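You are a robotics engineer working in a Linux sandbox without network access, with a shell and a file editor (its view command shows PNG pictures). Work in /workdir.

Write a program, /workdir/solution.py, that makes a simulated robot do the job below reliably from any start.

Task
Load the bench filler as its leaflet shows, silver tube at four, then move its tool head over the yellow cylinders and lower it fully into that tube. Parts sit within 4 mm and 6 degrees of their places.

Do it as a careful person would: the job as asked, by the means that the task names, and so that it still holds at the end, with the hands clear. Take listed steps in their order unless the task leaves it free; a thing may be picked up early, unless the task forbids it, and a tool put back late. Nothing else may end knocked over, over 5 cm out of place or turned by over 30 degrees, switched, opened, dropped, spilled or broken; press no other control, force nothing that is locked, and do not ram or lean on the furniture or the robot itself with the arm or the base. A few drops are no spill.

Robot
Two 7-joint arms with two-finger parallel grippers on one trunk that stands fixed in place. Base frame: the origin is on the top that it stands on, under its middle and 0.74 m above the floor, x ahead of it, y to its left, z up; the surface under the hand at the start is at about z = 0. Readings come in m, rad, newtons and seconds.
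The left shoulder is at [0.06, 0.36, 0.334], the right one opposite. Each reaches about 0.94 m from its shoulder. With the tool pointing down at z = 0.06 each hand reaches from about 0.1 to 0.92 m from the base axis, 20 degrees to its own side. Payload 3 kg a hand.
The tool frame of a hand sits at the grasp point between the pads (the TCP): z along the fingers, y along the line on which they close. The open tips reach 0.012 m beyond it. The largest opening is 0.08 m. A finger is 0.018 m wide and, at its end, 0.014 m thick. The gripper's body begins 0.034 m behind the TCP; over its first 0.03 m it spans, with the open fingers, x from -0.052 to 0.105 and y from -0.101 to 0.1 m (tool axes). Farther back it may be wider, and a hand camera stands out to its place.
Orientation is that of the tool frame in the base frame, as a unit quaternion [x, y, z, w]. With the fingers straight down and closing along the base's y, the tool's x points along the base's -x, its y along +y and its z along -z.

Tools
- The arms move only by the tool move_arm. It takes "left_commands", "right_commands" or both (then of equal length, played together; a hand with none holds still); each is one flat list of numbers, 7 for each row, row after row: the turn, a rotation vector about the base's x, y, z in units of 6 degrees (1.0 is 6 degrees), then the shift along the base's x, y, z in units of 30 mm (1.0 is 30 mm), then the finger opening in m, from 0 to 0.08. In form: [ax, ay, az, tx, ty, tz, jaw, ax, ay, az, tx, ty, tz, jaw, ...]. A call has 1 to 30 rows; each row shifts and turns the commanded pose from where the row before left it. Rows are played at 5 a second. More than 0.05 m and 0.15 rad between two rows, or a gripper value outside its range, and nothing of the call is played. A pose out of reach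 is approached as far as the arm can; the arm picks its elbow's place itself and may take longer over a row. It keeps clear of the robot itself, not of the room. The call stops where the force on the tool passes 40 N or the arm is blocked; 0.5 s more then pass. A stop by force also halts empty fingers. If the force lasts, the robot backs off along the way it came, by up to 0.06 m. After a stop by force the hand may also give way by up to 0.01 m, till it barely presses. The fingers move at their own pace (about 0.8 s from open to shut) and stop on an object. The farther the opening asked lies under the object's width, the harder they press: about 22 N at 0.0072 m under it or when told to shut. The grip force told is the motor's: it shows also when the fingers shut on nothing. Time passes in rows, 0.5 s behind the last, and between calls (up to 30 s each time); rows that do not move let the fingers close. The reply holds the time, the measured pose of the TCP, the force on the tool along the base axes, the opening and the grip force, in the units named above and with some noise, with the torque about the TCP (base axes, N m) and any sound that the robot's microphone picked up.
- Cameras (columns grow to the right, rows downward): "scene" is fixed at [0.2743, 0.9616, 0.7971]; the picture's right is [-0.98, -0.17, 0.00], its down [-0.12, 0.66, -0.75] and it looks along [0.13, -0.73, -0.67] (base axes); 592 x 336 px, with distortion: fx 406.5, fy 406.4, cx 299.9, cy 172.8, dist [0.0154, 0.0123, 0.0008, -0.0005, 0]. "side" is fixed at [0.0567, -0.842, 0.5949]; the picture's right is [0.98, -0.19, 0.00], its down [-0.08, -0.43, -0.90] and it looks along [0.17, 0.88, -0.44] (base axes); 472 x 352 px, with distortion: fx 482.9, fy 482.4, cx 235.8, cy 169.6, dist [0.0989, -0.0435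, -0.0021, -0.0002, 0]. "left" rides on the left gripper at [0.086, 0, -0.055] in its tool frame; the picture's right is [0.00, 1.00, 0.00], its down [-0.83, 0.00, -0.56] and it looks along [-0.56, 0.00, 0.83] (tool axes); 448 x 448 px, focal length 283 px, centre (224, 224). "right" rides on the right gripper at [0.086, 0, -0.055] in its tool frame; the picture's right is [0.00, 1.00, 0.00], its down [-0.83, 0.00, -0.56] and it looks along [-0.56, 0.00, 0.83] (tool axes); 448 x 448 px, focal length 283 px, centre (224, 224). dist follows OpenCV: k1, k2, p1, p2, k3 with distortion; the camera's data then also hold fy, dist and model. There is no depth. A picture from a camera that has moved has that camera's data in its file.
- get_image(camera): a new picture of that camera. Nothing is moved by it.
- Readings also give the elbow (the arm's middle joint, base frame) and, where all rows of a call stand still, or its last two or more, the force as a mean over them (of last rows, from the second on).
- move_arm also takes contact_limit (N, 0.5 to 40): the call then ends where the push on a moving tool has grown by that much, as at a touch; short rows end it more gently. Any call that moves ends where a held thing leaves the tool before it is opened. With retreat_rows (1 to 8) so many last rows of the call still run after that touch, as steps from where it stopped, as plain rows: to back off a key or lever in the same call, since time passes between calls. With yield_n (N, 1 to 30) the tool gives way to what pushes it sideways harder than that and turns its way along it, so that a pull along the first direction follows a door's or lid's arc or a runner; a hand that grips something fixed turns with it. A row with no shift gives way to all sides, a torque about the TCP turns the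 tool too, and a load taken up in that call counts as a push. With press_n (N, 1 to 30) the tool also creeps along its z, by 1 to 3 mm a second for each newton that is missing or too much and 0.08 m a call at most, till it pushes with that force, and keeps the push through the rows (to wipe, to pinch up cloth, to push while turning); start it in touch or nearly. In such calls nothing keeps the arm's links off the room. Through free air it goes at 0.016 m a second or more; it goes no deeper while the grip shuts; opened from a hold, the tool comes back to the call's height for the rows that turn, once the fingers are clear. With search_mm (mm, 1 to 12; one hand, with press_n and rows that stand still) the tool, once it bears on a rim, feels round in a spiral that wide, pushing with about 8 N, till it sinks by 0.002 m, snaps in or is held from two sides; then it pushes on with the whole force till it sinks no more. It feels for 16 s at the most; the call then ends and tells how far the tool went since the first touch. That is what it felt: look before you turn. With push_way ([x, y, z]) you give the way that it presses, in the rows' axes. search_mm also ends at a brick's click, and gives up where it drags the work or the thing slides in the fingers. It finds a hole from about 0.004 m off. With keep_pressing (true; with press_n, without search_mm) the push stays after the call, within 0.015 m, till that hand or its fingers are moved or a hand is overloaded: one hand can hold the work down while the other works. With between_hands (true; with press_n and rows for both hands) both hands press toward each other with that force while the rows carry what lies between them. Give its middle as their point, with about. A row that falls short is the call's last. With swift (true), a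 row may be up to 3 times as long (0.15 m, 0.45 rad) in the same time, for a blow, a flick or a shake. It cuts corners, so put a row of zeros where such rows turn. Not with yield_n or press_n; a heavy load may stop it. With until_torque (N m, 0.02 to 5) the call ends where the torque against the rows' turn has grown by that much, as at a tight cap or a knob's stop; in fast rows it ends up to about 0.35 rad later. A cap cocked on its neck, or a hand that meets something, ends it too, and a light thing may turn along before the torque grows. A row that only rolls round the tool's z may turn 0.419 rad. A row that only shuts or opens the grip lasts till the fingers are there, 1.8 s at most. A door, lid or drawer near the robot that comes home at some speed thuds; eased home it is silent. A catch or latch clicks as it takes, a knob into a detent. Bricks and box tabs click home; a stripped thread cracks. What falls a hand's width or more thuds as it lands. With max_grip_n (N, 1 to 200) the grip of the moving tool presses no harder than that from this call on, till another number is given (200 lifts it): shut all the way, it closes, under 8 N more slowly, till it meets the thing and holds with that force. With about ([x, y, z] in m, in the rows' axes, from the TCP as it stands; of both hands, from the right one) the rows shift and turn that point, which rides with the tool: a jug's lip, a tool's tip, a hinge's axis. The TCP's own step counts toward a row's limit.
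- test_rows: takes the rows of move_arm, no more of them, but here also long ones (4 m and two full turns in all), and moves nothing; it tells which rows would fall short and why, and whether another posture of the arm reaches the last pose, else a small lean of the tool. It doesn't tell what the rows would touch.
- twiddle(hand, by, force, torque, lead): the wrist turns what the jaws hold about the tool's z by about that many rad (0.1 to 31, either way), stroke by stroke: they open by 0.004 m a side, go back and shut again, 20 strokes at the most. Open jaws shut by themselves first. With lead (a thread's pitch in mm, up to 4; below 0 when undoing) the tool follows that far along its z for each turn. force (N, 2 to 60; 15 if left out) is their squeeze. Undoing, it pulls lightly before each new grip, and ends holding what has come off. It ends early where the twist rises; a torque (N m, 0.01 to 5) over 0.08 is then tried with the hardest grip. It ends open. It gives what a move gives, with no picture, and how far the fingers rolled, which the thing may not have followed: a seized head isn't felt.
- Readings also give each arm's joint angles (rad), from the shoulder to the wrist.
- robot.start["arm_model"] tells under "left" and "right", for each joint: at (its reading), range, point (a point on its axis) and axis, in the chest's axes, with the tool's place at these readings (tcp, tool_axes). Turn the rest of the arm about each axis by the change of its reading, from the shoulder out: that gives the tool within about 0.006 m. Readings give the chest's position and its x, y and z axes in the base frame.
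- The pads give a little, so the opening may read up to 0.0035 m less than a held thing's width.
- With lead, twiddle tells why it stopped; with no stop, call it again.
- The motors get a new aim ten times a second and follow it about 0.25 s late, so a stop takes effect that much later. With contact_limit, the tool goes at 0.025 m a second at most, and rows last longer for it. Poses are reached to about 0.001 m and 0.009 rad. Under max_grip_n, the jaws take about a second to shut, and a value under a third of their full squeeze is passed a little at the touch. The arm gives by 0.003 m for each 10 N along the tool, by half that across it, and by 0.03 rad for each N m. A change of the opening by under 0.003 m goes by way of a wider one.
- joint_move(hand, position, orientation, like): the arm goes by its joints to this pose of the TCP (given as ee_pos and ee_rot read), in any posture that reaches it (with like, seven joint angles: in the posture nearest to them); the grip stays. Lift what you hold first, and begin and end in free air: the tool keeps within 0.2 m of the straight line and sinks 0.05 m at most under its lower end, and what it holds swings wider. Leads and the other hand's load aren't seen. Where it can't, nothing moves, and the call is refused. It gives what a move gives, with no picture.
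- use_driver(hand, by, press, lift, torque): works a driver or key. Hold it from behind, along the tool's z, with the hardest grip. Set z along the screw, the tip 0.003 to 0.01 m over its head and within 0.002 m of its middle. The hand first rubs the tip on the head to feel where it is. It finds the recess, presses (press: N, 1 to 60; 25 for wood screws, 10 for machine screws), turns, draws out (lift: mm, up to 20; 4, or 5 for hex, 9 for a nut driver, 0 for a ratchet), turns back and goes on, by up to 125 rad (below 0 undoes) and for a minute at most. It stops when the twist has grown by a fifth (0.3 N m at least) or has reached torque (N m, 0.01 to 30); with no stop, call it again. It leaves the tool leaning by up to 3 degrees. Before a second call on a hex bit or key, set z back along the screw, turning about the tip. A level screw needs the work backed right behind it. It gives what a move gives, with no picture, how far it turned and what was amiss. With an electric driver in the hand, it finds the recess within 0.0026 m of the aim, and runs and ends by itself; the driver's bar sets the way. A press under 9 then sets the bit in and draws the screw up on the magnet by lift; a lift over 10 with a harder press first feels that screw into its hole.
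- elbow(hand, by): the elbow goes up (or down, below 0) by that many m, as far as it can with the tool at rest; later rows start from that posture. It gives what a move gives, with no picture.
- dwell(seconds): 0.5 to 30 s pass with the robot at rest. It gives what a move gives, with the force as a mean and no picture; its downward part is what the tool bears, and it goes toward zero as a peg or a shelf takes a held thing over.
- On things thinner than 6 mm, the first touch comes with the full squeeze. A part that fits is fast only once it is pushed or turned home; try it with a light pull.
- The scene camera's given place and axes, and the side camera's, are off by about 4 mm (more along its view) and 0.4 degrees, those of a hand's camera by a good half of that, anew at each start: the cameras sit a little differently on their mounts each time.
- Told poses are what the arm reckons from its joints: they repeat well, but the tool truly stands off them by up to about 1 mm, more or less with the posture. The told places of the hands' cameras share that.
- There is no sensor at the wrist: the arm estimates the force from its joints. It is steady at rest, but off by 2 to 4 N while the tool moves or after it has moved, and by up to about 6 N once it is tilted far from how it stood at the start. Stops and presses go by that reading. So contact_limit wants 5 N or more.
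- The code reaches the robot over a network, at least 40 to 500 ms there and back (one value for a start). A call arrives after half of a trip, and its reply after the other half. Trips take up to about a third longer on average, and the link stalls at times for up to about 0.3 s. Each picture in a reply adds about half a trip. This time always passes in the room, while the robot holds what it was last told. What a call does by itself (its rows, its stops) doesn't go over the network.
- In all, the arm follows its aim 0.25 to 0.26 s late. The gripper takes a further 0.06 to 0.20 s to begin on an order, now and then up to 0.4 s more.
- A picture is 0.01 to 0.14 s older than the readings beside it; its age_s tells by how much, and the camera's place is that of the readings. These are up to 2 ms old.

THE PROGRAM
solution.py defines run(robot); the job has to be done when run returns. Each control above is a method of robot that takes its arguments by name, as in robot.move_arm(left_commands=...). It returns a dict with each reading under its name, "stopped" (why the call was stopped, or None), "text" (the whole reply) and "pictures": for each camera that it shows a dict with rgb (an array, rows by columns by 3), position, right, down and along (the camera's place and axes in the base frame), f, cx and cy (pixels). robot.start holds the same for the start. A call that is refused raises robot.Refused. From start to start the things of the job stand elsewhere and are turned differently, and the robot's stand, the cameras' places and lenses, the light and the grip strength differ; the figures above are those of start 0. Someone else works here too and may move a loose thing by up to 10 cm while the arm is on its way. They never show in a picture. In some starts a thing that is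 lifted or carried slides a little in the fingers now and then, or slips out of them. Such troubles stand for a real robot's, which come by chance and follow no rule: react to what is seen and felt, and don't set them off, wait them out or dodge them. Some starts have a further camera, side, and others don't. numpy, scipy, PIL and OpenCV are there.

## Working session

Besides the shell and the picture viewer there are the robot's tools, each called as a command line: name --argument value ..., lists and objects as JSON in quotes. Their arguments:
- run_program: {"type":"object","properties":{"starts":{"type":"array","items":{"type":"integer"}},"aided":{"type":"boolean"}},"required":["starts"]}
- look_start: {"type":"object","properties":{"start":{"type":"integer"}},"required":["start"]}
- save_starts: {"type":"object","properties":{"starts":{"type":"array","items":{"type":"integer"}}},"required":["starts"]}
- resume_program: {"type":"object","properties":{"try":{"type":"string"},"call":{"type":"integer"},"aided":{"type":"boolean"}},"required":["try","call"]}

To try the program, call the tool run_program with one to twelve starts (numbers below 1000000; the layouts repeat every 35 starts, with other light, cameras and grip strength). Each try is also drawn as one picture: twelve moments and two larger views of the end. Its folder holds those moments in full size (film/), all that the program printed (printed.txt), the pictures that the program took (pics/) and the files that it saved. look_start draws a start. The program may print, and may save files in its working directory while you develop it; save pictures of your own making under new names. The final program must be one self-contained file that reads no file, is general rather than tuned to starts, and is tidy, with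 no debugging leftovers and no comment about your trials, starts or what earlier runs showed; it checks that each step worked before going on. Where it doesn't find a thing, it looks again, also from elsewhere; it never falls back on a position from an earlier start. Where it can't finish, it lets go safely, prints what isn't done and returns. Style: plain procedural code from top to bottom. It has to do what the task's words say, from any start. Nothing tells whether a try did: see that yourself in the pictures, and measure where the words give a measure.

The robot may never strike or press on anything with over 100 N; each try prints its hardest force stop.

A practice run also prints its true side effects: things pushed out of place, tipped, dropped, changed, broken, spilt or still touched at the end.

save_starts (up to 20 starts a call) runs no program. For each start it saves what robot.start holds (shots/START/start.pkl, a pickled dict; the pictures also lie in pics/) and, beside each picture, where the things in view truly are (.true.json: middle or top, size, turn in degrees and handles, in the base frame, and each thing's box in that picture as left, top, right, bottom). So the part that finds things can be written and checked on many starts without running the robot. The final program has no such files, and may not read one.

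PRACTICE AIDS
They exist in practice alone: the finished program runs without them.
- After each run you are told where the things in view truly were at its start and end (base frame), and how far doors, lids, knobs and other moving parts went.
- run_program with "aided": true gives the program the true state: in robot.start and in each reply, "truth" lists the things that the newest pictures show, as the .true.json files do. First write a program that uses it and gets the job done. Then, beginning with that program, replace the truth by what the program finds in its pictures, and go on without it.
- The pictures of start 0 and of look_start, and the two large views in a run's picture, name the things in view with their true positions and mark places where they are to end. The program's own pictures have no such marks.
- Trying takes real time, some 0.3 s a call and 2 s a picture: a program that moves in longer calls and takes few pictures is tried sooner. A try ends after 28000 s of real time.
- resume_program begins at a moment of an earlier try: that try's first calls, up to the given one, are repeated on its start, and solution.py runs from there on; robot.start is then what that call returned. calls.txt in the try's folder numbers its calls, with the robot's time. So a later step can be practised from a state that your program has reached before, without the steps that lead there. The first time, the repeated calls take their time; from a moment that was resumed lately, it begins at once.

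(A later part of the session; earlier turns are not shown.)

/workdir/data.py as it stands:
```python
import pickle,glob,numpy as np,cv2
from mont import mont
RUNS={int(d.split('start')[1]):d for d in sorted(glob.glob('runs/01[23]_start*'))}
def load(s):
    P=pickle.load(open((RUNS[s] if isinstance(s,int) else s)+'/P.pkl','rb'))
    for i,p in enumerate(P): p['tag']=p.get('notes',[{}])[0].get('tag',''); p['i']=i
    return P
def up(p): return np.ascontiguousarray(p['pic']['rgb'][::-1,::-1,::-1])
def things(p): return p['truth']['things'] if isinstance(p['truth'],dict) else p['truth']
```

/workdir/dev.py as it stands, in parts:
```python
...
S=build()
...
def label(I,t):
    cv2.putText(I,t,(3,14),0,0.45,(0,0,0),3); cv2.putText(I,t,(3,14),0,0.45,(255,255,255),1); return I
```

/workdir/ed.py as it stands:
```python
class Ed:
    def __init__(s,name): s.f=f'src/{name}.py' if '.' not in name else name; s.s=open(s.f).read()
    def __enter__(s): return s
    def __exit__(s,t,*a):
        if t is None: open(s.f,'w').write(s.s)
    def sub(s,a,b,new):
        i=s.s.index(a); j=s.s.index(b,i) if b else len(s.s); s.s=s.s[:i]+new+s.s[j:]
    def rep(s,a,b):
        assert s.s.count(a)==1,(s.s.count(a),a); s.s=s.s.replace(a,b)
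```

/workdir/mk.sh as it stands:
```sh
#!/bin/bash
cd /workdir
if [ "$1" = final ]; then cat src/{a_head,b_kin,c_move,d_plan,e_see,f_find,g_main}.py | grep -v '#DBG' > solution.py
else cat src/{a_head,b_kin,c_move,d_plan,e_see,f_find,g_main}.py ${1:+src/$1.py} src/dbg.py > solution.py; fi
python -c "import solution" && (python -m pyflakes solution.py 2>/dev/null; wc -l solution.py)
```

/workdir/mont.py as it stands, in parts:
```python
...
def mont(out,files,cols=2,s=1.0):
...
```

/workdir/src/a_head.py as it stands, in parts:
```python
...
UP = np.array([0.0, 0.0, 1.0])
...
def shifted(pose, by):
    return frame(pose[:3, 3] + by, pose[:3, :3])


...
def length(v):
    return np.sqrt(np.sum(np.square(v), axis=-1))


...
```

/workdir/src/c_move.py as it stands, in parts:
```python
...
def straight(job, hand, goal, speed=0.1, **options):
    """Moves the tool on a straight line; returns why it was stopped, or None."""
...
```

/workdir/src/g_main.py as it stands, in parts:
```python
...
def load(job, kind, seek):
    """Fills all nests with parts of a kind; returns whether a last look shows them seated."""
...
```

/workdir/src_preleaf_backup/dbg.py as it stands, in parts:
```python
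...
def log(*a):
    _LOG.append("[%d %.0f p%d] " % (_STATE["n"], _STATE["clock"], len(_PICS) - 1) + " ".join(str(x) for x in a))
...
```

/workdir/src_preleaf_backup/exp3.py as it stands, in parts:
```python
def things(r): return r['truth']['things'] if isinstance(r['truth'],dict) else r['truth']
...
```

```bash
cd /workdir && python - <<'E'
from ed import Ed
with Ed('g_main') as e:
    e.rep('''    straight(job, hand, shifted(pose, UP * 0.036))
''','')
E
./mk.sh exp8; sleep 120; cat v/plan.txt | cut -c1-230
```

```text
2270 solution.py
30 y0=0.55 | l3.5(-33,-20) 0s GEN n3 z14 L78 | l2.2(-90,-20) 0s GEN n3 z14 L72 | l1.8(-111,-20) 0s GEN n2 z6 L33 | l1.7(-176,-10) 0s GEN n2 z7 L36 | l0.9(128,0) 0s GEN n1 z7 L36 | 
    | l0.5(-30,0) 4s n3 z21 L63 | l1.1(150,-20) 6s n5 z18 L61 | l1.1(135,-30) 5s n4 z21 L58 | l1.1(120,-20) 6s n4 z18 L53 | l2.0(-15,-30) 5s n3 z13 L34 48s
31 y0=0.45 | r1.6(74,-20) 0s GEN n2 z8 L41 | r1.9(-69,-20) 0s GEN n3 z12 L43 | r1.2(101,-20) 0s GEN n1 z7 L32 | r1.2(94,-20) 0s GEN n2 z9 L33 | l1.5(-129,-10) 0s GEN n1 z7 L28 | 
    | l1.5(45,-20) 5s n5 z21 L73 | l1.4(135,-30) 4s n4 z21 L63 | l1.4(120,-30) 4s n4 z21 L57 | l1.2(120,-20) 4s n4 z24 L54 | l1.8(-150,20) 5s n3 z20 L39 35s
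34 y0=0.55 | l3.3(28,-20) 0s GEN n2 z7 L49 | r3.0(122,10) 0s GEN n2 z14 L56 | r1.4(-129,-20) 0s GEN n2 z7 L36 | r1.0(-155,-20) 0s GEN n2 z8 L34 | r1.4(48,-20) 0s GEN n1 z7 L29 | 
    | l1.1(-30,0) 5s n3 z21 L63 | l1.1(150,-20) 6s n5 z18 L61 | l1.1(135,-30) 6s n4 z21 L58 | l1.1(120,-20) 7s n4 z18 L53 | l2.0(-15,-30) 5s n3 z13 L34 43s
2 y0=0.45 | r2.1(-57,-20) 0s GEN n3 z17 L66 | r1.3(77,-20) 0s GEN n1 z7 L35 | r1.2(-152,-10) 0s GEN n2 z8 L31 | r1.4(19,-20) 0s GEN n1 z7 L29 | r1.0(-6,0) 0s GEN n2 z9 L27 | 
    | l2.1(45,-20) 5s n5 z21 L73 | l1.4(135,-30) 4s n4 z21 L63 | l1.4(120,-30) 4s n4 z21 L57 | l1.2(120,-20) 5s n4 z24 L54 | l1.8(-150,20) 5s n3 z20 L39 36s
19 y0=0.45 | r1.6(111,-20) 0s GEN n2 z7 L37 | r1.9(-55,-20) 0s GEN n3 z9 L44 | r1.5(-174,-20) 0s GEN n1 z7 L30 | r1.3(74,-20) 0s GEN n1 z7 L29 | l1.5(156,0) 0s GEN n1 z7 L29 | 
    | l1.5(45,-20) 5s n5 z21 L73 | l1.4(135,-30) 4s n4 z21 L63 | l1.4(120,-30) 4s n4 z21 L57 | l1.2(120,-20) 5s n4 z24 L54 | l1.8(-150,20) 5s n3 z20 L39 36s
23 y0=0.45 | r1.6(83,-20) 0s GEN n2 z7 L42 | r1.9(113,-10) 0s GEN n2 z7 L46 | r1.3(107,-20) 0s GEN n1 z7 L31 | r1.0(162,-20) 0s GEN n2 z7 L32 | l2.7(-97,20) 0s GEN n2 z7 L35 | 
    | l1.5(45,-20) 5s n5 z21 L73 | l1.4(135,-30) 4s n4 z21 L63 | l1.4(120,-30) 4s n4 z21 L57 | l1.2(120,-20) 5s n4 z24 L54 | l1.8(-150,20) 5s n3 z20 L39 37s
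25 y0=0.55 | l3.3(10,-20) 0s GEN n3 z9 L49 | l2.2(-78,-20) 0s GEN n3 z8 L50 | r2.0(112,-10) 0s GEN n3 z7 L36 | r1.3(151,-20) 0s GEN n1 z7 L31 | r0.8(-16,0) 0s GEN n1 z7 L24 | 
    | l1.1(-30,0) 4s n3 z21 L63 | l1.1(150,-20) 5s n5 z18 L61 | l1.1(135,-30) 5s n4 z21 L58 | l1.1(120,-20) 5s n4 z18 L53 | l2.0(-15,-30) 4s n3 z13 L34 39s
14 y0=0.55 | l3.4(69,-20) 0s GEN n3 z9 L53 | r2.6(-119,-10) 0s GEN n4 z12 L46 | r1.1(-120,-20) 0s GEN n3 z7 L39 | r1.2(106,-20) 0s GEN n1 z7 L25 | r0.7(-147,-10) 0s GEN n2 z8 L28 | 
    | l1.1(-30,0) 4s n3 z21 L63 | l1.1(150,-20) 5s n5 z18 L61 | l1.1(135,-30) 4s n4 z21 L58 | l1.1(120,-20) 5s n4 z18 L53 | l2.0(-15,-30) 4s n3 z13 L34 37s
21 y0=0.45 | r1.6(74,-20) 0s GEN n2 z7 L38 | r1.3(63,-20) 0s GEN n1 z7 L36 | r1.4(29,-20) 0s GEN n2 z7 L37 | r1.0(-171,-20) 0s GEN n2 z7 L37 | l1.5(133,-10) 0s GEN n1 z7 L30 | 
    | l1.5(45,-20) 4s n5 z21 L73 | l1.4(135,-30) 3s n4 z21 L63 | l1.4(120,-30) 3s n4 z21 L57 | l1.2(120,-20) 4s n4 z24 L54 | l1.8(-150,20) 4s n3 z20 L39 28s
0 y0=0.4 | r1.4(77,-30) 0s GEN n2 z7 L35 | r1.4(143,-20) 0s GEN n2 z7 L40 | r1.1(122,-20) 0s GEN n2 z8 L37 | l2.4(-96,10) 0s GEN n1 z7 L33 | l0.8(-163,0) 0s GEN n1 z7 L26 | 
    | l2.5(45,-20) 3s n4 z21 L71 | l2.0(45,-20) 3s n5 z24 L68 | l1.2(-45,0) 1s n3 z24 L55 | l1.4(135,-30) 3s n5 z21 L56 | l1.7(-150,20) 4s n3 z18 L35 26s
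3 y0=0.55 | l3.5(126,-20) 0s GEN n3 z7 L55 | l2.2(-168,-20) 0s GEN n2 z10 L46 | l2.0(174,-20) 0s GEN n2 z6 L48 | l1.6(-146,-10) 0s GEN n2 z9 L35 | r3.0(113,30) 0s GEN n2 z7 L30 | 
    | l1.1(-30,0) 4s n3 z21 L63 | l1.1(150,-20) 5s n5 z18 L61 | l1.1(135,-30) 5s n4 z21 L58 | l1.1(120,-20) 6s n4 z18 L53 | l2.0(-15,-30) 5s n3 z13 L34 45s
5 y0=0.45 | r1.7(86,-20) 0s GEN n2 z7 L44 | r1.2(110,-20) 0s GEN n3 z7 L40 | r1.6(113,-30) 0s GEN n1 z7 L36 | r1.2(123,-20) 0s GEN n2 z10 L35 | l1.5(139,-10) 0s GEN n1 z7 L29 | 
    | l1.5(45,-20) 4s n5 z21 L73 | l1.4(135,-30) 4s n4 z21 L63 | l1.4(120,-30) 4s n4 z21 L57 | l1.2(120,-20) 4s n4 z24 L54 | l1.8(-150,20) 5s n3 z20 L39 34s
6 y0=0.35 | r1.5(123,-30) 0s GEN n1 z7 L38 | r1.4(29,-20) 0s GEN n2 z7 L36 | r1.2(113,-20) 0s GEN n3 z9 L35 | l2.5(103,-30) 0s GEN n2 z9 L31 | l0.9(-173,0) 0s GEN n1 z7 L23 | 
    | l1.4(45,-10) 3s n4 z24 L76 | l1.2(60,-30) 4s n4 z24 L66 | l2.1(45,-30) 3s n4 z21 L55 | l1.4(120,-30) 6s n3 z21 L47 | l1.5(-150,20) 4s n3 z18 L35 35s
17 y0=0.5 | l3.5(-16,-20) 0s GEN n2 z12 L55 | r1.8(-165,-20) 0s GEN n2 z7 L37 | r1.7(48,-30) 0s GEN n2 z9 L35 | r1.3(138,-20) 0s GEN n1 z7 L31 | r0.7(-177,-10) 0s GEN n2 z7 L27 | 
    | l1.5(45,-10) 6s n5 z18 L72 | l0.9(-45,0) 4s n3 z21 L58 | l1.2(135,-30) 5s n4 z21 L57 | l1.1(120,-20) 6s n3 z21 L52 | l2.0(0,-30) 4s n3 z13 L34 38s
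27 y0=0.35 | r1.9(-158,-20) 0s GEN n3 z7 L52 | r1.6(58,-30) 0s GEN n2 z7 L38 | l2.1(116,-10) 0s GEN n1 z7 L35 | l1.2(144,-20) 0s GEN n2 z8 L28 | l2.1(-118,20) 0s GEN n2 z12 L32 | 
    | l1.4(45,-10) 3s n4 z24 L76 | l1.2(60,-30) 4s n4 z24 L66 | l2.1(45,-30) 3s n4 z21 L55 | l1.4(120,-30) 6s n3 z21 L47 | l1.5(-150,20) 4s n3 z18 L35 34s
10 y0=0.5 | l3.5(15,-20) 0s GEN n2 z9 L50 | r1.8(137,-20) 0s GEN n1 z7 L32 | r0.9(-142,-20) 0s GEN n2 z7 L35 | r1.2(98,-20) 0s GEN n2 z7 L30 | l1.4(4,0) 0s GEN n1 z7 L31 | 
    | l0.9(45,-10) 7s n5 z18 L72 | l0.9(-45,0) 4s n3 z21 L58 | l1.2(135,-30) 4s n4 z21 L57 | l1.1(120,-20) 6s n3 z21 L52 | l2.0(0,-30) 4s n3 z13 L34 40s
```

run_program --starts '[30,31,17,0,5,6]' --aided true

```text
start 30: the program ran to its end; ended at 1435 s after 668 calls; force stops 0; side effects: bf tube3 on the floor; bf tube3 was dropped, not set down; bf tube0 was dropped, not set down; bf tube4 was dropped, not set down; picture: runs/028_start30/film.png
truly, at the start (base frame, m): small yellow cylinder middle [0.244, 0.016, 0.035], turned -141.0 degrees; short black tube middle [0.239, 0.67, 0.063], turned -90.0 degrees; small yellow cylinder middle [0.147, -0.126, 0.035], turned 8.0 degrees; short black tube middle [0.471, 0.67, 0.063], turned -90.0 degrees; small yellow cylinder middle [0.367, 0.031, 0.035], turned -120.0 degrees; short black tube middle [0.355, 0.67, 0.063], turned -90.0 degrees; small yellow cylinder middle [0.373, -0.125, 0.035], turned -116.0 degrees; short silver tube middle [0.297, 0.67, 0.063], turned -90.0 degrees; small yellow cylinder middle [0.465, 0.056, 0.035], turned 27.0 degrees; short black tube middle [0.413, 0.67, 0.063], turned -90.0 degrees; filler leaflet middle [0.614, 0.12, 0.133], turned -90.0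 degrees; filler tool head middle [0.361, 0.55, 0.249], slid to 0.0 (shut 0.0, open 0.04); filler carriage middle [0.415, 0.55, 0.182], slid to 0.0 (shut 0.0, open 0.407); hose chart middle [0.624, -0.44, 0.133], turned -90.0 degrees
truly, at the end (base frame, m): small yellow cylinder middle [0.359, 0.296, 0.051], turned -180.0 degrees; short black tube middle [0.482, 0.26, 0.015], turned 25.0 degrees; small yellow cylinder middle [0.36, 0.142, 0.051], turned 90.0 degrees; short black tube middle [0.359, 0.446, 0.086], turned 172.0 degrees; small yellow cylinder middle [0.36, 0.371, 0.051], turned -180.0 degrees; short black tube middle [0.359, 0.142, 0.086], turned 122.0 degrees; small yellow cylinder middle [0.359, 0.218, 0.051], turned -90.0 degrees; short silver tube middle [-0.191, 0.06, -0.727], turned -117.0 degrees; small yellow cylinder middle [0.36, 0.446, 0.051], turned -90.0 degrees; short black tube middle [0.358, 0.296, 0.086], turned 163.0 degrees; filler tool head middle [0.361, 0.55, 0.249], slid to 0.0 (shut 0.0, open 0.04); filler carriage middle [0.415, 0.55, 0.182], slid to 0.0 (shut 0.0, open 0.407)
truly, parts that move: filler tool head slides from 0 (shut) to 40 (open) mm: 0 at the start, 0 to 0 on the way, 0 at the end; filler carriage slides from 0 (shut) to 407 (open) mm: 0 at the start, 0 to 0 on the way, 0 at the end
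Not done: setting the tubes into the holders

start 31: the program ran to its end; ended at 2026 s after 1018 calls; force stops 0; side effects: none; picture: runs/028_start31/film.png
truly, at the start (base frame, m): small yellow cylinder middle [0.242, -0.1, 0.035], turned 161.0 degrees; short black tube middle [0.239, 0.57, 0.063], turned -90.0 degrees; small yellow cylinder middle [0.271, -0.21, 0.035], turned 111.0 degrees; short black tube middle [0.471, 0.57, 0.063], turned -90.0 degrees; small yellow cylinder middle [0.344, -0.058, 0.035], turned -136.0 degrees; short black tube middle [0.355, 0.57, 0.063], turned -90.0 degrees; small yellow cylinder middle [0.416, -0.183, 0.035], turned -116.0 degrees; short silver tube middle [0.297, 0.57, 0.063], turned -90.0 degrees; small yellow cylinder middle [0.443, -0.05, 0.035], turned 171.0 degrees; short black tube middle [0.413, 0.57, 0.063], turned -90.0 degrees; filler leaflet middle [0.608, 0.066, 0.133], turned -90.0 degrees; yellow hose plug middle [0.375, -0.29, 0.008], turned -90.0 degrees; yellow hose plug middle [0.375, -0.37, 0.008], turned -90.0 degrees; blue hose plug middle [0.375, -0.43, 0.008], turned -90.0 degrees; hose chart middle [0.624, -0.54, 0.133], turned -90.0 degrees; yellow air hose middle [0.27, -0.331, 0.003]
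truly, at the end (base frame, m): short black tube middle [0.439, 0.072, 0.024], turned -45.0 degrees; small yellow cylinder middle [0.361, 0.042, 0.051], turned 90.0 degrees; short black tube middle [0.36, 0.196, 0.086], turned 98.0 degrees; small yellow cylinder middle [0.36, 0.346, 0.051], turned 0.0 degrees; short black tube middle [0.36, 0.043, 0.086], turned 139.0 degrees; small yellow cylinder middle [0.359, 0.12, 0.051], turned 0.0 degrees; short silver tube middle [0.359, 0.12, 0.086], turned -112.0 degrees; small yellow cylinder middle [0.36, 0.272, 0.051], turned 90.0 degrees; short black tube middle [0.367, 0.506, 0.017], turned -170.0 degrees; filler carriage middle [0.415, 0.45, 0.182], slid to 0.0 (shut 0.0, open 0.407); filler tool head middle [0.361, 0.45, 0.248], slid to 0.0001 (shut 0.0, open 0.04)
truly, parts that move: filler tool head slides from 0 (shut) to 40 (open) mm: 0 at the start, 0 to 0.1 on the way, 0.1 at the end; filler carriage slides from 0 (shut) to 407 (open) mm: 0 at the start, 0 to 0 on the way, 0 at the end
~~~~~^^^^^^^^^^^^^^^^^^^^^^^
  File "solution.py", line 1786, in tube_views
    views.append(compared(shoot(job, before["hand"]), before))
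                          ~~~~~^^^^^^^^^^^^^^^^^^^^^
  File "solution.py", line 920, in shoot
    job["now"] = job["robot"].dwell(seconds=0.5)
                 ~~~~~~~~~~~~~~~~~~^^^^^^^^^^^^^
  File "solution.py", line 2252, in f
    if _STATE["n"] > 1000 or time.process_time() - _STATE["t"] > 900: raise RuntimeError("dev budget")
                                                                      ^^^^^^^^^^^^^^^^^^^^^^^^^^^^^^^^
RuntimeError: dev budget

start 17: the program ran to its end; ended at 1812 s after 907 calls; force stops 0; side effects: bf tube4 was dropped, not set down; bf tube0 was dropped, not set down; bf tube1 was dropped, not set down; bf tube3 was dropped, not set down; picture: runs/028_start17/film.png
truly, at the start (base frame, m): small yellow cylinder middle [0.088, 0.059, 0.035], turned 18.0 degrees; short black tube middle [0.239, 0.62, 0.063], turned -90.0 degrees; small yellow cylinder middle [0.192, -0.084, 0.035], turned 108.0 degrees; short black tube middle [0.471, 0.62, 0.063], turned -90.0 degrees; small yellow cylinder middle [0.289, -0.05, 0.035], turned 44.0 degrees; short black tube middle [0.355, 0.62, 0.063], turned -90.0 degrees; small yellow cylinder middle [0.397, -0.162, 0.035], turned 153.0 degrees; short silver tube middle [0.297, 0.62, 0.063], turned -90.0 degrees; small yellow cylinder middle [0.39, -0.03, 0.035], turned -105.0 degrees; short black tube middle [0.413, 0.62, 0.063], turned -90.0 degrees; filler tool head middle [0.361, 0.5, 0.249], slid to 0.0 (shut 0.0, open 0.04); filler carriage middle [0.415, 0.5, 0.182], slid to 0.0 (shut 0.0, open 0.407); filler leaflet middle [0.585, 0.042, 0.133], turned -93.0 degrees; hose chart middle [0.624, -0.49, 0.133], turned -90.0 degrees
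truly, at the end (base frame, m): small yellow cylinder middle [0.36, 0.245, 0.051], turned -180.0 degrees; short black tube middle [0.361, 0.094, 0.086], turned 71.0 degrees; small yellow cylinder middle [0.359, 0.169, 0.051], turned -180.0 degrees; short black tube middle [0.451, 0.299, 0.02], turned -137.0 degrees; small yellow cylinder middle [0.36, 0.397, 0.051], turned -89.0 degrees; short black tube middle [0.361, 0.244, 0.086], turned 117.0 degrees; small yellow cylinder middle [0.361, 0.094, 0.051], turned -180.0 degrees; short silver tube middle [0.442, 0.49, 0.019], turned -118.0 degrees; small yellow cylinder middle [0.36, 0.321, 0.051], turned -90.0 degrees; short black tube middle [0.182, 0.452, 0.013], turned -90.0 degrees; filler tool head middle [0.361, 0.5, 0.249], slid to 0.0 (shut 0.0, open 0.04); filler carriage middle [0.415, 0.5, 0.182], slid to 0.0 (shut 0.0, open 0.407)
truly, parts that move: filler tool head slides from 0 (shut) to 40 (open) mm: 0 at the start, 0 to 0 on the way, 0 at the end; filler carriage slides from 0 (shut) to 407 (open) mm: 0 at the start, 0 to 0 on the way, 0 at the end
Not done: setting the tubes into the holders

start 0: the program ran to its end; ended at 1984 s after 835 calls; force stops 0; side effects: bf tube3 was dropped, not set down; bf tube4 was dropped, not set down; bf tube0 was dropped, not set down; picture: runs/028_start0/film.png
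truly, at the start (base frame, m): small yellow cylinder middle [0.234, -0.029, 0.035], turned -133.0 degrees; short black tube middle [0.239, 0.52, 0.063], turned -90.0 degrees; small yellow cylinder middle [0.166, -0.184, 0.035], turned -36.0 degrees; short black tube middle [0.471, 0.52, 0.063], turned -90.0 degrees; small yellow cylinder middle [0.348, -0.165, 0.035], turned -67.0 degrees; short black tube middle [0.355, 0.52, 0.063], turned -90.0 degrees; small yellow cylinder middle [0.333, -0.257, 0.035], turned 77.0 degrees; short silver tube middle [0.297, 0.52, 0.063], turned -90.0 degrees; small yellow cylinder middle [0.432, -0.17, 0.035], turned -88.0 degrees; short black tube middle [0.413, 0.52, 0.063], turned -90.0 degrees; filler carriage middle [0.415, 0.4, 0.182], slid to 0.0 (shut 0.0, open 0.407); filler tool head middle [0.361, 0.4, 0.249], slid to 0.0 (shut 0.0, open 0.04); yellow hose plug middle [0.375, -0.34, 0.008], turned -90.0 degrees; yellow hose plug middle [0.375, -0.42, 0.008], turned -90.0 degrees; blue hose plug middle [0.375, -0.48, 0.008], turned -90.0 degrees; yellow air hose middle [0.27, -0.38, 0.003]
truly, at the end (base frame, m): small yellow cylinder middle [0.36, 0.297, 0.051], turned 0.0 degrees; short black tube middle [0.44, 0.012, 0.019], turned 145.0 degrees; small yellow cylinder middle [0.361, 0.069, 0.051], turned 90.0 degrees; short black tube middle [0.36, 0.296, 0.086], turned 131.0 degrees; small yellow cylinder middle [0.359, 0.221, 0.051], turned 0.0 degrees; short black tube middle [0.36, -0.007, 0.086], turned -12.0 degrees; small yellow cylinder middle [0.36, -0.008, 0.051], turned 90.0 degrees; short silver tube middle [0.361, 0.069, 0.086], turned -23.0 degrees; small yellow cylinder middle [0.36, 0.145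, 0.051], turned -90.0 degrees; short black tube middle [0.36, 0.145, 0.086], turned 79.0 degrees; filler tool head middle [0.361, 0.4, 0.248], slid to 0.0001 (shut 0.0, open 0.04); filler carriage middle [0.415, 0.4, 0.182], slid to -0.0 (shut 0.0, open 0.407)
truly, parts that move: filler carriage slides from 0 (shut) to 407 (open) mm: 0 at the start, 0 to 0 on the way, -0 at the end; filler tool head slides from 0 (shut) to 40 (open) mm: 0 at the start, 0 to 0.1 on the way, 0.1 at the end
Not done: setting the tubes into the holders

start 5: the program ran to its end; ended at 1525 s after 743 calls; force stops 0; side effects: bf tube2 was dropped, not set down; bf tube4 was dropped, not set down; bf tube3 was dropped, not set down; bf tube1 was dropped, not set down; picture: runs/028_start5/film.png
truly, at the start (base frame, m): small yellow cylinder middle [0.177, -0.038, 0.035], turned 56.0 degrees; short black tube middle [0.239, 0.57, 0.063], turned -90.0 degrees; small yellow cylinder middle [0.205, -0.126, 0.035], turned -97.0 degrees; short black tube middle [0.471, 0.57, 0.063], turned -90.0 degrees; small yellow cylinder middle [0.418, -0.107, 0.035], turned 170.0 degrees; short black tube middle [0.355, 0.57, 0.063], turned -90.0 degrees; small yellow cylinder middle [0.303, -0.238, 0.035], turned -71.0 degrees; short silver tube middle [0.297, 0.57, 0.063], turned -90.0 degrees; small yellow cylinder middle [0.437, -0.186, 0.035], turned 3.0 degrees; short black tube middle [0.413, 0.57, 0.063], turned -90.0 degrees; hose chart middle [0.624, -0.54, 0.133], turned -90.0 degrees; filler leaflet middle [0.59, 0.089, 0.133], turned -94.0 degrees; yellow hose plug middle [0.375, -0.37, 0.008], turned -90.0 degrees; blue hose plug middle [0.375, -0.43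, 0.008], turned -90.0 degrees; yellow hose plug middle [0.375, -0.29, 0.008], turned -90.0 degrees; blue hose plug middle [0.375, -0.51, 0.008], turned -90.0 degrees
truly, at the end (base frame, m): small yellow cylinder middle [0.36, 0.347, 0.051], turned 180.0 degrees; short black tube middle [0.36, 0.045, 0.086], turned -62.0 degrees; small yellow cylinder middle [0.36, 0.196, 0.051], turned 0.0 degrees; short black tube middle [0.469, 0.205, 0.013], turned -1.0 degrees; small yellow cylinder middle [0.36, 0.271, 0.051], turned -90.0 degrees; short black tube middle [0.361, 0.196, 0.086], turned 29.0 degrees; small yellow cylinder middle [0.36, 0.044, 0.051], turned 0.0 degrees; short silver tube middle [0.37, 0.47, 0.019], turned -177.0 degrees; small yellow cylinder middle [0.36, 0.118, 0.051], turned 90.0 degrees; short black tube middle [0.417, 0.516, 0.029], turned -144.0 degrees; filler tool head middle [0.361, 0.45, 0.249], slid to 0.0 (shut 0.0, open 0.04); filler carriage middle [0.415, 0.45, 0.182], slid to 0.0 (shut 0.0, open 0.407)
truly, parts that move: filler tool head slides from 0 (shut) to 40 (open) mm: 0 at the start, 0 to 0 on the way, 0 at the end; filler carriage slides from 0 (shut) to 407 (open) mm: 0 at the start, 0 to 0 on the way, 0 at the end
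Not done: setting the tubes into the holders

start 6: the program ran to its end; ended at 2041 s after 1025 calls; force stops 2, the hardest at 40 N; side effects: bf tube4 was dropped, not set down; bf tube0 was dropped, not set down; bf tube3 was dropped, not set down; picture: runs/028_start6/film.png
truly, at the start (base frame, m): small yellow cylinder middle [0.235, -0.109, 0.035], turned 3.0 degrees; short black tube middle [0.239, 0.47, 0.063], turned -90.0 degrees; small yellow cylinder middle [0.219, -0.222, 0.035], turned 163.0 degrees; short black tube middle [0.471, 0.47, 0.063], turned -90.0 degrees; small yellow cylinder middle [0.343, -0.175, 0.035], turned -91.0 degrees; short black tube middle [0.355, 0.47, 0.063], turned -90.0 degrees; small yellow cylinder middle [0.324, -0.282, 0.035], turned -113.0 degrees; short silver tube middle [0.297, 0.47, 0.063], turned -90.0 degrees; small yellow cylinder middle [0.428, -0.194, 0.035], turned -97.0 degrees; short black tube middle [0.413, 0.47, 0.063], turned -90.0 degrees; filler leaflet middle [0.59, -0.053, 0.133], turned -91.0 degrees; yellow hose plug middle [0.375, -0.47, 0.008], turned -90.0 degrees; yellow hose plug middle [0.375, -0.39, 0.008], turned -90.0 degrees; blue hose plug middle [0.375, -0.53, 0.008], turned -90.0 degrees; yellow air hose middle [0.27, -0.43, 0.003]; blue hose plug middle [0.375, -0.61, 0.008], turned -90.0 degrees
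truly, at the end (base frame, m): small yellow cylinder middle [0.359, 0.248, 0.051], turned 90.0 degrees; short black tube middle [0.224, 0.303, 0.013], turned 93.0 degrees; small yellow cylinder middle [0.36, 0.02, 0.051], turned -90.0 degrees; short black tube middle [0.359, 0.172, 0.086], turned 161.0 degrees; small yellow cylinder middle [0.359, 0.171, 0.051], turned 90.0 degrees; short black tube middle [0.361, -0.055, 0.086], turned 131.0 degrees; small yellow cylinder middle [0.36, -0.057, 0.051], turned -90.0 degrees; short silver tube middle [0.36, 0.021, 0.086], turned 103.0 degrees; small yellow cylinder middle [0.353, 0.095, 0.054], turned 0.0 degrees; short black tube middle [0.427, -0.039, 0.019], turned -18.0 degrees; filler tool head middle [0.361, 0.35, 0.249], slid to 0.0 (shut 0.0, open 0.04); filler carriage middle [0.415, 0.35, 0.182], slid to 0.0 (shut 0.0, open 0.407)
truly, parts that move: filler tool head slides from 0 (shut) to 40 (open) mm: 0 at the start, 0 to 0 on the way, 0 at the end; filler carriage slides from 0 (shut) to 407 (open) mm: 0 at the start, 0 to 0 on the way, 0 at the end
~~~~~^^^^^^^^^^^^^^^^^^^^^^^
  File "solution.py", line 1786, in tube_views
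    views.append(compared(shoot(job, before["hand"]), before))
                          ~~~~~^^^^^^^^^^^^^^^^^^^^^
  File "solution.py", line 920, in shoot
    job["now"] = job["robot"].dwell(seconds=0.5)
                 ~~~~~~~~~~~~~~~~~~^^^^^^^^^^^^^
  File "solution.py", line 2252, in f
    if _STATE["n"] > 1000 or time.process_time() - _STATE["t"] > 900: raise RuntimeError("dev budget")
                                                                      ^^^^^^^^^^^^^^^^^^^^^^^^^^^^^^^^
RuntimeError: dev budget
```

```bash
cd /workdir && grep -h "leaflet" runs/028*/log.txt; cat > t58.py <<'E'
from dev import *
import re,sys
for d in sorted(glob.glob('runs/'+sys.argv[1])):
    P=load(d); L=open(d+'/log.txt').read().split('\n'); y3=None
    for l in L:
        m=re.match(r'\[(\d+) \d+ p(\d+)\] DROP \[(.*?)\] \[(.*?)\]',l)
        if not m: continue
        i=int(m[2]); at=np.array(m[3].split(),float); F=np.array(m[4].split(),float)
        known=[np.array(t['centre']) for p in P[max(0,i-14):i+1] for t in things(p) if 'tube' in t['name']]
        new=[t for p in P[i+1:i+8] for t in things(p) if 'tube' in t['name'] and min(S.length(k-t['centre']) for k in known)>0.004]
        print(d[-7:],m[1],(100*at).round(),'->',((100*(new[0]['centre']-F)).round(1),(new[0]['yaw']+180)%180-90,new[0]['tilt'],new[0]['name'][6]) if new else None)
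E
python t58.py '028*' | sed 's/array//; s/  */ /g'
```

```text
[36 64 p9] leaflet [ 0.5807 -0.043   0.    ] 2.2 plain 0.38
[39 69 p10] leaflet [ 0.5793 -0.0474  0.    ] 1.3 plain 0.36
[33 47 p7] leaflet [0.5804 0.0494 0.0003] -2.6 plain 0.43
[30 49 p6] leaflet [0.6119 0.1347 0.    ] -0.5 plain 0.42
[39 54 p9] leaflet [0.6044 0.0823 0.    ] -0.1 plain 0.41
[39 52 p9] leaflet [ 0.5897  0.0737 -0.0002] -4.1 plain 0.39
[42 56 p10] leaflet [ 0.5897  0.0799 -0.0002] -3.9 plain 0.45
[36 45 p9] leaflet [ 0.5887 -0.0389  0.0001] -1.2 plain 0.39
[39 49 p10] leaflet [ 0.5899 -0.0374  0.0001] -1.7 plain 0.41
_start0 234 [-5. 5. 29.] -> (([-17.5, 5.4, 1.3]), -25.0, 90, 'b')
_start0 346 [ -2. -15. 22.] -> (([-15. , -10.2, 1.3]), -1.0, 90, 'b')
_start0 406 [-3. -6. 22.] -> (([-11.2, -7.1, 1.5]), -20.0, 94, 's')
_start0 464 [-8. 12. 27.] -> (([-10. , 21.6, 1.3]), -80.0, 90, 'b')
_start0 704 [12. 36. 21.] -> (([19.2, 44. , 1.3]), 17.0, 90, 'b')
start17 240 [-6. 13. 27.] -> (([-12. , 10.8, 1.3]), 8.0, 90, 'b')
start17 326 [-9. 27. 30.] -> (([-3.7, 24.5, 1.9]), -17.0, 90, 's')
start17 439 [-1. 1. 22.] -> (([-21.1, -7.1, 1.3]), -44.0, 90, 'b')
start17 578 [-7. 22. 34.] -> (([-17.8, 20.8, 1.3]), 0.0, 90, 'b')
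start17 662 [ 6. 15. 26.] -> (([ 8.1, 10.5, 2.4]), -32.0, 78, 'b')
start30 203 [ 2. -6. 24.] -> (([12.3, -3.5, 1.5]), -65.0, 94, 'b')
start30 257 [-0. 37. 23.] -> (([-3.5, 37.7, 9.4]), -1.0, 0, 'b')
start30 334 [-8. 30. 27.] -> (([-54.9, -23.5, -72.7]), -27.0, 90, 's')
start30 386 [-6. 26. 35.] -> (([-19.7, 28.1, 1.3]), -4.0, 90, 'b')
start30 489 [11. 36. 21.] -> (([11.1, 45. , 2.7]), 70.0, 114, 'b')
start31 203 [-12. 38. 23.] -> (([-12.7, 22.1, 1.3]), 36.0, 90, 'b')
start31 386 [-5. 7. 29.] -> (([-11.8, 0.2, 1.3]), -89.0, 90, 'b')
start31 493 [-7. 36. 23.] -> (([-7. , 45.2, 2.7]), 28.0, 113, 's')
start31 648 [-8. 32. 30.] -> (([-4.2, 24. , 1.9]), -33.0, 90, 'b')
start31 799 [11. 36. 24.] -> (([22. , 44.7, 1.3]), 44.0, 90, 'b')
_start5 246 [-12. 38. 25.] -> (([-28.4, 37. , 1.3]), 78.0, 90, 'b')
_start5 343 [-7. 33. 27.] -> (([ 0.7, 27.8, 1.9]), -66.0, 90, 's')
_start5 451 [-10. 5. 24.] -> (([-17.5, 5.7, 1.3]), -1.0, 90, 'b')
_start5 563 [-9. 31. 28.] -> (([ 1. , 27.5, 1.9]), -87.0, 90, 's')
_start5 618 [ 7. 13. 26.] -> (([10.9, 1. , 1.3]), 89.0, 90, 'b')
_start6 209 [-2. 36. 27.] -> (([ 9. , 32.1, 1.3]), 5.0, 90, 'b')
_start6 245 [-7. 12. 31.] -> (([-15.6, 11.6, 1.3]), 2.0, 90, 'b')
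_start6 359 [12. 31. 24.] -> (([10.9, 28.1, 2.5]), -80.0, 78, 'b')
_start6 436 [-7. 2. 27.] -> (([-16.7, 5.6, 1.3]), -16.0, 90, 's')
_start6 665 [-10. 34. 30.] -> (([-9.6, 26.6, 1.3]), -86.0, 90, 'b')
```

```bash
cd /workdir && python tr.py '028*' | sed 's/ p[0-9]*[bs]\[[-0-9,]*\]t[0-9]*//g' | cut -c1-1700
```

```text
== runs/028_start0 y0=0.40 Cl3[-12,38,11]>[0,-15] LOST@200 (5 looks)Cl3[-12,38,11]>[0,-15] 
 DROP[-5,5,29] p52b[-17,5,1] (5 looks)Cr3[-14,3,2]>[-7,-8] p59b[-13,-8,10] Cr2[-17,-8,2]>[0,-15] p61b[-12,-7,1] UNCLEAR@290 p64b[8,-13,2] (11 looks)Cl1[0,38,11]>[0,-15] 
 DROP[-2,-15,22] p77b[-15,-10,1] (5 looks)Cl2[-19,-10,2]>[0,-15] Cl1[-6,38,11]>[0,-8] 
 DROP[-3,-6,22] (5 looks)Cl2[-16,-7,2]>[0,-8] Cl1[5,38,11]>[0,0] 
 DROP[-8,12,27] p100b[-10,22,1] (5 looks)Pl0[-11,30][-2,-6] FORCE@493 (11 looks)Pl1[-9,29][0,-6] p119b[-11,19,1] (11 looks)Pl0[-13,26][-1,-7] p131b[-10,16,1] (5 looks)Pl1[-8,20][-5,-3] p137b[-12,13,1] (5 looks)Cr4[-9,11,2]>[-7,-8] Cr2[-17,-8,2]>[0,0] Cl1[11,38,11]>[0,8] 
 DROP[12,36,21] p151b[19,44,1] (11 looks)Cl3[19,44,2]>[-10,-3] Cl3[-15,-12,2]>[0,15] REFUSED@ (10 looks) Not done
== runs/028_start17 y0=0.50 REFUSED@ Cl1[-12,38,11]>[0,-15] 
 DROP[-6,13,27] p51b[-12,11,1] (5 looks)Cl5[-8,11,2]>[-16,-25] REFUSED@ p59b[-13,-20,8] Cl2[-11,-16,2]>[0,-15] p60b[-13,-21,1] Cl1[-6,38,11]>[0,-8] 
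 DROP[-9,27,30] p66s[-4,24,2] (5 looks)Pl-1[-12,25][5,0] p73s[0,23,2] (5 looks)Pl-0[-7,25][7,0] p79s[6,21,2] (10 looks)Cl2[-1,38,11]>[0,0] 
 DROP[-1,1,22] p90b[-21,-7,1] (10 looks)Cr3[-21,-7,2]>[-10,-3] p102b[-13,-8,10] p103b[-13,-8,8] Pr-0[-10,-2][-1,-3] p104b[-13,-8,1] p106b[-14,-10,1] (10 looks)Cl3[-17,-14,2]>[0,0] Cl1[5,38,11]>[0,8] 
 DROP[-7,22,34] p120b[-18,21,1] (10 looks)Cl4[-14,21,2]>[-16,-15] REFUSED@ Cl1[11,38,11]>[0,8] LOST@632 (5 looks)Cl1[11,38,11]>[0,8] 
 DROP[6,15,26] p139s[8,25,2] (5 looks)Pl-3[11,14][1,-8] (10 looks)Cl5[-14,21,2]>[-16,-15] REFUSED@ Cl6[-14,21,2]>[-16,-15] Cl8[-14,21,2]>[-16,-15] Cl9[-14,21,2]>[-16,-15] REFUSED@ Cl10[-14,21,2]>[-16,-15] Cl12[-14,21,2]>[-16,-15] Cl13[-14,21,2]>[-16,-15] REFUSED@ Cl14[-14,21,2]>[-16,-15] Cl16[-14,21,2]>[-16,-15] Cl17[-14,21,2]>[-16,-15] REFUSED@ Cl18[-14,21,2]>[-16,-15] Cl19[-14,21,2]>[-16,-15] Cl21[-14,21,2]>[-16,-15] REFUSED@ Cl22[-14,21,2]>[-16,-15] Cl23[-14,21,2]>[-16,-15] Cl25[-14,21,2]>[-16,-15] REFUSED@ Cl26[-14,21,2]>[-16,-15] Cl27[-14,21,2]>[-16,-15] Cl29[-14,21,2]>[-16,-15] REFUSED@ Cl30[-14,21,2]>[-16,-15] Cl31[-14,21,2]>[-16,-15] Cl32[-14,21,2]>[-16,-15] REFUSED@ Cl34[-14,21,2]>[-16,-15] Cl35[-14,21,2]>[-16,-15] Cl36[-14,21,2]>[-16,-15] REFUSED@ Cl38[-14,21,2]>[-16,-15] Cl39[-14,21,2]>[-16,-15] Cl40[-14,21,2]>[-16,-15] REFUSED@ Cl42[-14,21,2]>[-16,-15] Cl43[-14,21,2]>[-16,-15] (0 looks) Not done
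== runs/028_start30 y0=0.55 REFUSED@ Cl1[-12,37,11]>[0,-15] 
 DROP[2,-6,24] (11 looks)Cl2[0,37,11]>[0,-15] 
 DROP[0,37,23] (11 looks)Cl2[-4,38,14]>[0,-15] Cl1[-6,37,11]>[0,-8] 
 DROP[-8,30,27] p71s[-55,-23,-73] (11 looks)Cl2[5,37,11]>[0,0] 
 DROP[-6,26,35] p84b[-20,28,1] (11 looks)Cl2[-24,28,2]>[-13,-8] REFUSED@ Cr1[-13,-8,10]>[0,0] Cl1[11,38,11]>[0,8] 
 DROP[11,36,21] (11 looks)Cl3[11,45,3]>[-7,-20] NO BYPASS@542 p118b[-13,-20,10] p119b[-13,-20,8] Cr2[-17,-20,2]>[0,15] p120b[-13,-20,1] (22 looks) Not done
== runs/028_start31 y0=0.45 Cl2[-12,38,11]>[0,-15] 
 DROP[-12,38,23] p44b[-13,22,1] (5 looks)Pl2[-7,27][-2,-4] no route@237 p51b[-15,20,1] (3 looks)Pl0[-13,25][3,-6] LEANT@254 Pl1[-13,25][3,-6] p55b[-14,16,1] (5 looks)Pr-1[-10,19][0,-12] p61b[-15,13,1] (5 looks)Cl4[-14,9,2]>[-16,-25] REFUSED@ p67b[-13,-20,10] p68b[-13,-20,8] Cl2[-11,-16,2]>[0,-15] p69b[-13,-20,1] UNCLEAR@353 (5 looks)Cl2[-1,38,11]>[0,-15] 
 DROP[-5,7,29] p79b[-12,0,1] (5 looks)Pr-2[-12,8][-3,-6] p86b[-13,-6,1] (5 looks)Cr3[-14,-1,2]>[-7,-8] p92b[-13,-8,10] p93b[-12,-8,8] Cr2[-17,-8,2]>[0,-15] p94b[-12,-8,1] Cl2[-6,38,11]>[0,-8] 
 DROP[-7,36,23] (11 looks)Cl3[-7,45,3]>[19,39] p113s[22,34,10] p114s[22,34,8] Cl2[25,30,2]>[-13,-8] p115s[22,34,1] UNCLEAR@571 (11 looks)Cl1[-13,-8,10]>[0,-8] Cl1[5,38,11]>[0,0] 
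 DROP[-8,32,30] p135b[-4,24,2] (11 looks)Pl3[-9,24][4,7] REFUSED@ Pl3[-6,21][4,7] no route@708 (7 looks)Pl0[-6,32][5,0] REFUSED@ Pl2[-6,32][6,0] Pl2[-6,31][3,0] (11 looks)Cl1[11,38,11]>[0,0] 
 DROP[11,36,24] p168b[22,45,1] (11 looks)Cl2[25,48,2]>[22,34] UNCLEAR@855 p182b[22,32,1] (5 looks)Cl1[21,36,2]>[22,34] Cl1[22,34,10]>[0,0] Pl-1[11,-15][0,6] (18 looks)Trace@1001 (0 looks) ~~~~~^^^
== runs/028_start5 y0=0.45 REFUSED@ Cl2[-12,38,11]>[0,-15] 
 DROP[-12,38,25] p57b[-28,37,1] (5 looks)Cl4[-27,41,2]>[28,34] REFUSED@ p64b[22,34,10] Cl3[18,34,2]>[0,-15] p66b[23,33,1] Cl1[-6,38,11]>[0,-8] 
 DROP[-7,33,27] p75s[1,28,2] (11 looks)Pl2[-4,31][2,0] (11 looks)Cl1[0,38,11]>[0,0] 
 DROP[-10,5,24] p100b[-18,6,1] (11 looks)Pl3[-2,31][5,0] REFUSED@ Cr4[-13,6,2]>[-10,-25] p113b[-13,-20,10] Cl3[-15,-16,2]>[0,0] p115b[-13,-21,1] Cl1[5,38,11]>[0,8] 
 DROP[-9,31,28] (11 looks)Cl1[11,38,11]>[0,8] 
 DROP[7,13,26] p134b[11,1,1] (33 looks) Not done
== runs/028_start6 y0=0.35 Cl1[-1,37,11]>[0,-15] 
 DROP[-2,36,27] p45b[9,32,1] (5 looks)Cl2[5,37,11]>[0,-15] 
 DROP[-7,12,31] p52b[-16,12,1] (5 looks)Cr2[-11,12,2]>[-7,-8] p59b[-13,-8,10] p60b[-12,-8,8] Cr2[-17,-8,2]>[0,-15] p61b[-12,-8,1] UNCLEAR@303 p64b[7,-13,2] (11 looks)Cl1[11,38,11]>[0,-15] 
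 DROP[12,31,24] p77b[9,34,1] (5 looks)Cl4[10,32,4]>[0,8] Pl4[1,33][2,0] REFUSED@ Cl2[-6,37,11]>[0,-8] 
 DROP[-7,2,27] p89s[-17,6,1] (11 looks)Cl4[-21,7,2]>[0,-8] UNCLEAR@497 UNCLEAR@502 UNCLEAR@506 FORCE@508 Cl2[-16,-5,2]>[0,-8] UNCLEAR@525 UNCLEAR@530 UNCLEAR@534 Cl2[-15,-5,2]>[0,-8] Pl3[1,33][3,0] p119b[11,33,1] (11 looks)Cl5[15,34,2]>[0,-15] FORCE@640 Cl2[-12,37,11]>[0,0] 
 DROP[-10,34,30] p135b[-10,27,1] (11 looks)Pr1[-6,23][-3,0] p148b[-11,27,1] (11 looks)Pr1[-9,23][-3,0] p160b[-13,27,1] (11 looks)Pl3[-9,29][-2,1] REFUSED@ Pl3[-14,32][4,-2] (11 looks)Pl2[-5,31][-2,-6] p184b[-14,23,1] (11 looks)Pl4[-13,28][1,-2] (5 looks)Pl2[-12,27][1,-3] no route@961 Pl3[-11,27][0,-4] REFUSED@ Pl4[-11,26][0,-2] Pl4[-15,25][1,-5] Pl6[-12,27][1,-3] p202b[-14,21,1] Trace@1001 (0 looks) ~~~~~^^^
```

```bash
cd /workdir && sh(){ awk -F'[][ ]' -v a=$2 -v b=$3 '$2>=a && $2<=b' runs/028_start$1/log.txt | grep -v "locate" | cut -c1-175; echo; }; sh 0 278 297; sh 31 345 358; sh 6 492 512
```

```text
[278 547 p61] CARRY tube 11 right cost 1.77 [0.1855 0.0647 0.0171] [-0.  0. -1.] to [ 0.3601 -0.0071  0.028 ] [ 1.18  0.16  0.1   2.59 -0.04  0.39  1.31]
[280 551 p61]  jm right [0.1855 0.0647 0.1021] qerr 0.006 [1.178, 0.161, 0.098, 2.592, -0.037, 0.389, 1.306]
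[283 555 p62]   adjust [ 5.   7.  -0.1] [-0.  -0.  -0.2]
[285 561 p62]   forget tube 11 [0.2351 0.0716 0.013 ]
[286 563 p62] put plan cost 1.19 [ 1.43  0.48 -0.12  2.12 -1.08  1.8  -0.5 ]
[287 567 p62]  jm right [ 0.3267 -0.0508  0.1927] qerr 0.093 [1.192, 0.065, 0.002, 2.478, -0.915, 1.253, 0.33]
[288 570 p62]  jm right [ 0.3579 -0.0049  0.2157] qerr 0.028 [1.403, 0.475, -0.091, 2.122, -1.084, 1.813, -0.494]
[290 571 p63]   held share 0.89 change [ 41.3 -41.5  14.3] [-26.8 -26.5   0.1] true [0.377, -0.025, 0.173] err [-0.2  1.1  0.1] tilt 37.7/39 yaw 0.0
[290 571 p63] UNCLEAR
[290 571 p63]   target share 0.97 [ 0.1 -0.2  0. ] [ 0.3602 -0.0073  0.028 ]
[291 580 p63] TEXT move_arm stopped in row 23 (right hand): the force on the tool changed by as much as was asked; the commanded pose now lies on the row's line, as far along 
[295 587 p64]  jm right [ 0.3014 -0.1247  0.2647] qerr 0.008 [1.105, 0.105, 0.113, 2.358, -0.71, 1.862, 0.0]
[296 591 p64]  jm right [ 0.3964 -0.6431  0.5425] qerr 0.030 [-0.67, -0.347, -0.024, 1.899, -0.009, 1.59, 0.009]
[297 594 p64]  jm left [0.4704 0.319  0.4576] qerr 0.038 [-0.211, -0.291, 0.358, 2.012, -0.119, 1.693, -1.351]

[345 592 p70]   adjust [0.7 0.8 0. ] [ 0.   0.  -0.1]
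[347 597 p70]   forget tube 13 [ 0.2305 -0.0043  0.013 ]
[348 599 p70] put plan cost 1.02 [ 1.57  0.53 -0.35  2.07 -0.84  1.83 -0.54]
[349 601 p70]  jm left [0.3883 0.0878 0.184 ] qerr 0.194 [0.838, -0.058, -0.056, 2.555, -0.475, 0.794, -0.969]
[350 603 p70]  jm left [0.3653 0.0515 0.2165] qerr 0.078 [1.408, 0.124, -0.218, 2.429, -1.084, 1.384, -0.71]
[351 604 p70]  jm left [0.3576 0.0411 0.2154] qerr 0.049 [1.527, 0.524, -0.298, 2.07, -0.859, 1.847, -0.522]
[353 606 p71]   held share 0.75 change [28.3 50.4  9.4] [ 31.  -18.2   1.1] true [0.37, 0.063, 0.17] err [ 1.4  1.5 -1.1] tilt 36.0/36 yaw 0.0
[353 606 p71] UNCLEAR
[353 606 p71]   target share 0.99 [ 1.  -0.6 -0. ] [0.361  0.0426 0.028 ]
[354 613 p71] TEXT move_arm stopped in row 23 (left hand): the force on the tool changed by as much as was asked; the commanded pose now lies on the row's line, as far along a

[492 891 p101] put plan cost 1.61 [ 1.74  0.49 -0.45  2.18 -0.99  1.68 -0.54]
[493 892 p101]  jm left [0.2955 0.0989 0.1169] qerr 0.016 [2.115, 0.12, -1.323, 2.644, -2.714, -0.04, -2.473]
[494 896 p101]  jm left [ 0.427  -0.0489  0.1999] qerr 0.056 [1.974, 0.325, -0.941, 2.41, -1.852, 0.792, -1.499]
[495 898 p101]  jm left [0.3571 0.0176 0.2153] qerr 0.040 [1.7, 0.482, -0.408, 2.176, -1.005, 1.693, -0.541]
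[497 899 p102]   held share 0.72 change [19.8 19.1 -1.2] [ 10.6 -11.5   0.6] true [0.367, 0.027, 0.172] err [ 1.3  1.  -4.6] tilt 15.6/16 yaw 0.0
[497 899 p102] UNCLEAR
[497 899 p102]   target share 0.53 [-1.  -0.7 -0. ] [0.3591 0.0188 0.0281]
[497 899 p102] put plan cost 6.20 [ 0.04 -1.14  1.84  2.96  2.31  0.78 -1.15]
[498 902 p102]  jm left [0.3451 0.0203 0.2299] qerr 0.042 [1.375, 0.23, -0.099, 2.271, -0.977, 1.574, -0.344]
[499 905 p102]  jm left [0.1779 0.1143 0.1754] qerr 0.046 [0.201, -0.468, 0.876, 2.803, 0.548, 1.173, -1.531]
[500 908 p102]  jm left [0.2069 0.0531 0.1016] qerr 0.002 [0.038, -1.14, 1.836, 2.955, 2.313, 0.778, -1.148]
[502 909 p103]   held share 0.57 change [ 2.2 -4.6 -2.1] [0.1 0.9 0. ] true [0.23, 0.015, 0.095] err [ 2.1 -4.6  1.2] tilt 89.4/78 yaw 0.0
[502 909 p103] UNCLEAR
[506 914 p104]   held share 0.54 change [ 0.1 -0.1 -0. ] [-0.  0.  0.] true [0.23, 0.015, 0.076] err [-0.1 -0.1  4.7] tilt 89.9/75 yaw 0.0
[506 914 p104] UNCLEAR
[507 918 p104]   before [-0.3  0.1 67.7] [0.03 0.02 0.04]
[508 922 p104] TEXT move_arm stopped in row 18 (left hand): the force on the tool passed its limit at 40 N (the readings are from after the stop); the commanded pose is now th
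[508 922 p104]   down [ 0.6  0.3 -1.5] [-1.3 -1.   0.8]
[512 926 p105] CARRY tube 36 left cost 1.96 [0.2018 0.0488 0.017 ] [ 0.  0. -1.] to [0.3601 0.0195 0.0281] [ 1.07 -0.05  0.07  2.91  0.01  0.29  0.1 ]
```

```bash
cd /workdir && cat > pv.py <<'E'
from dev import *
# usage: pv.py cols scale run:i,j ...
ims=[]
for a in sys.argv[3:]:
    r,I=a.split(':'); P=load(glob.glob('runs/'+r.replace('_','_start'))[0])
    ims+=[label(up(P[int(i)]),f"{r} p{i} {P[int(i)]['tag']}") for i in I.split(',')]
mont('v/a.png',ims,int(sys.argv[1]),float(sys.argv[2]))
E
grep -h UNCLEAR runs/028_start{0,31,6}/log.txt | tr '\n' ' '
```

```text
[290 571 p63] UNCLEAR [353 606 p71] UNCLEAR [571 1044 p117] UNCLEAR [855 1702 p181] UNCLEAR [303 472 p63] UNCLEAR [497 899 p102] UNCLEAR [502 909 p103] UNCLEAR [506 914 p104] UNCLEAR [525 950 p107] UNCLEAR [530 961 p108] UNCLEAR [534 965 p109] UNCLEAR 
```

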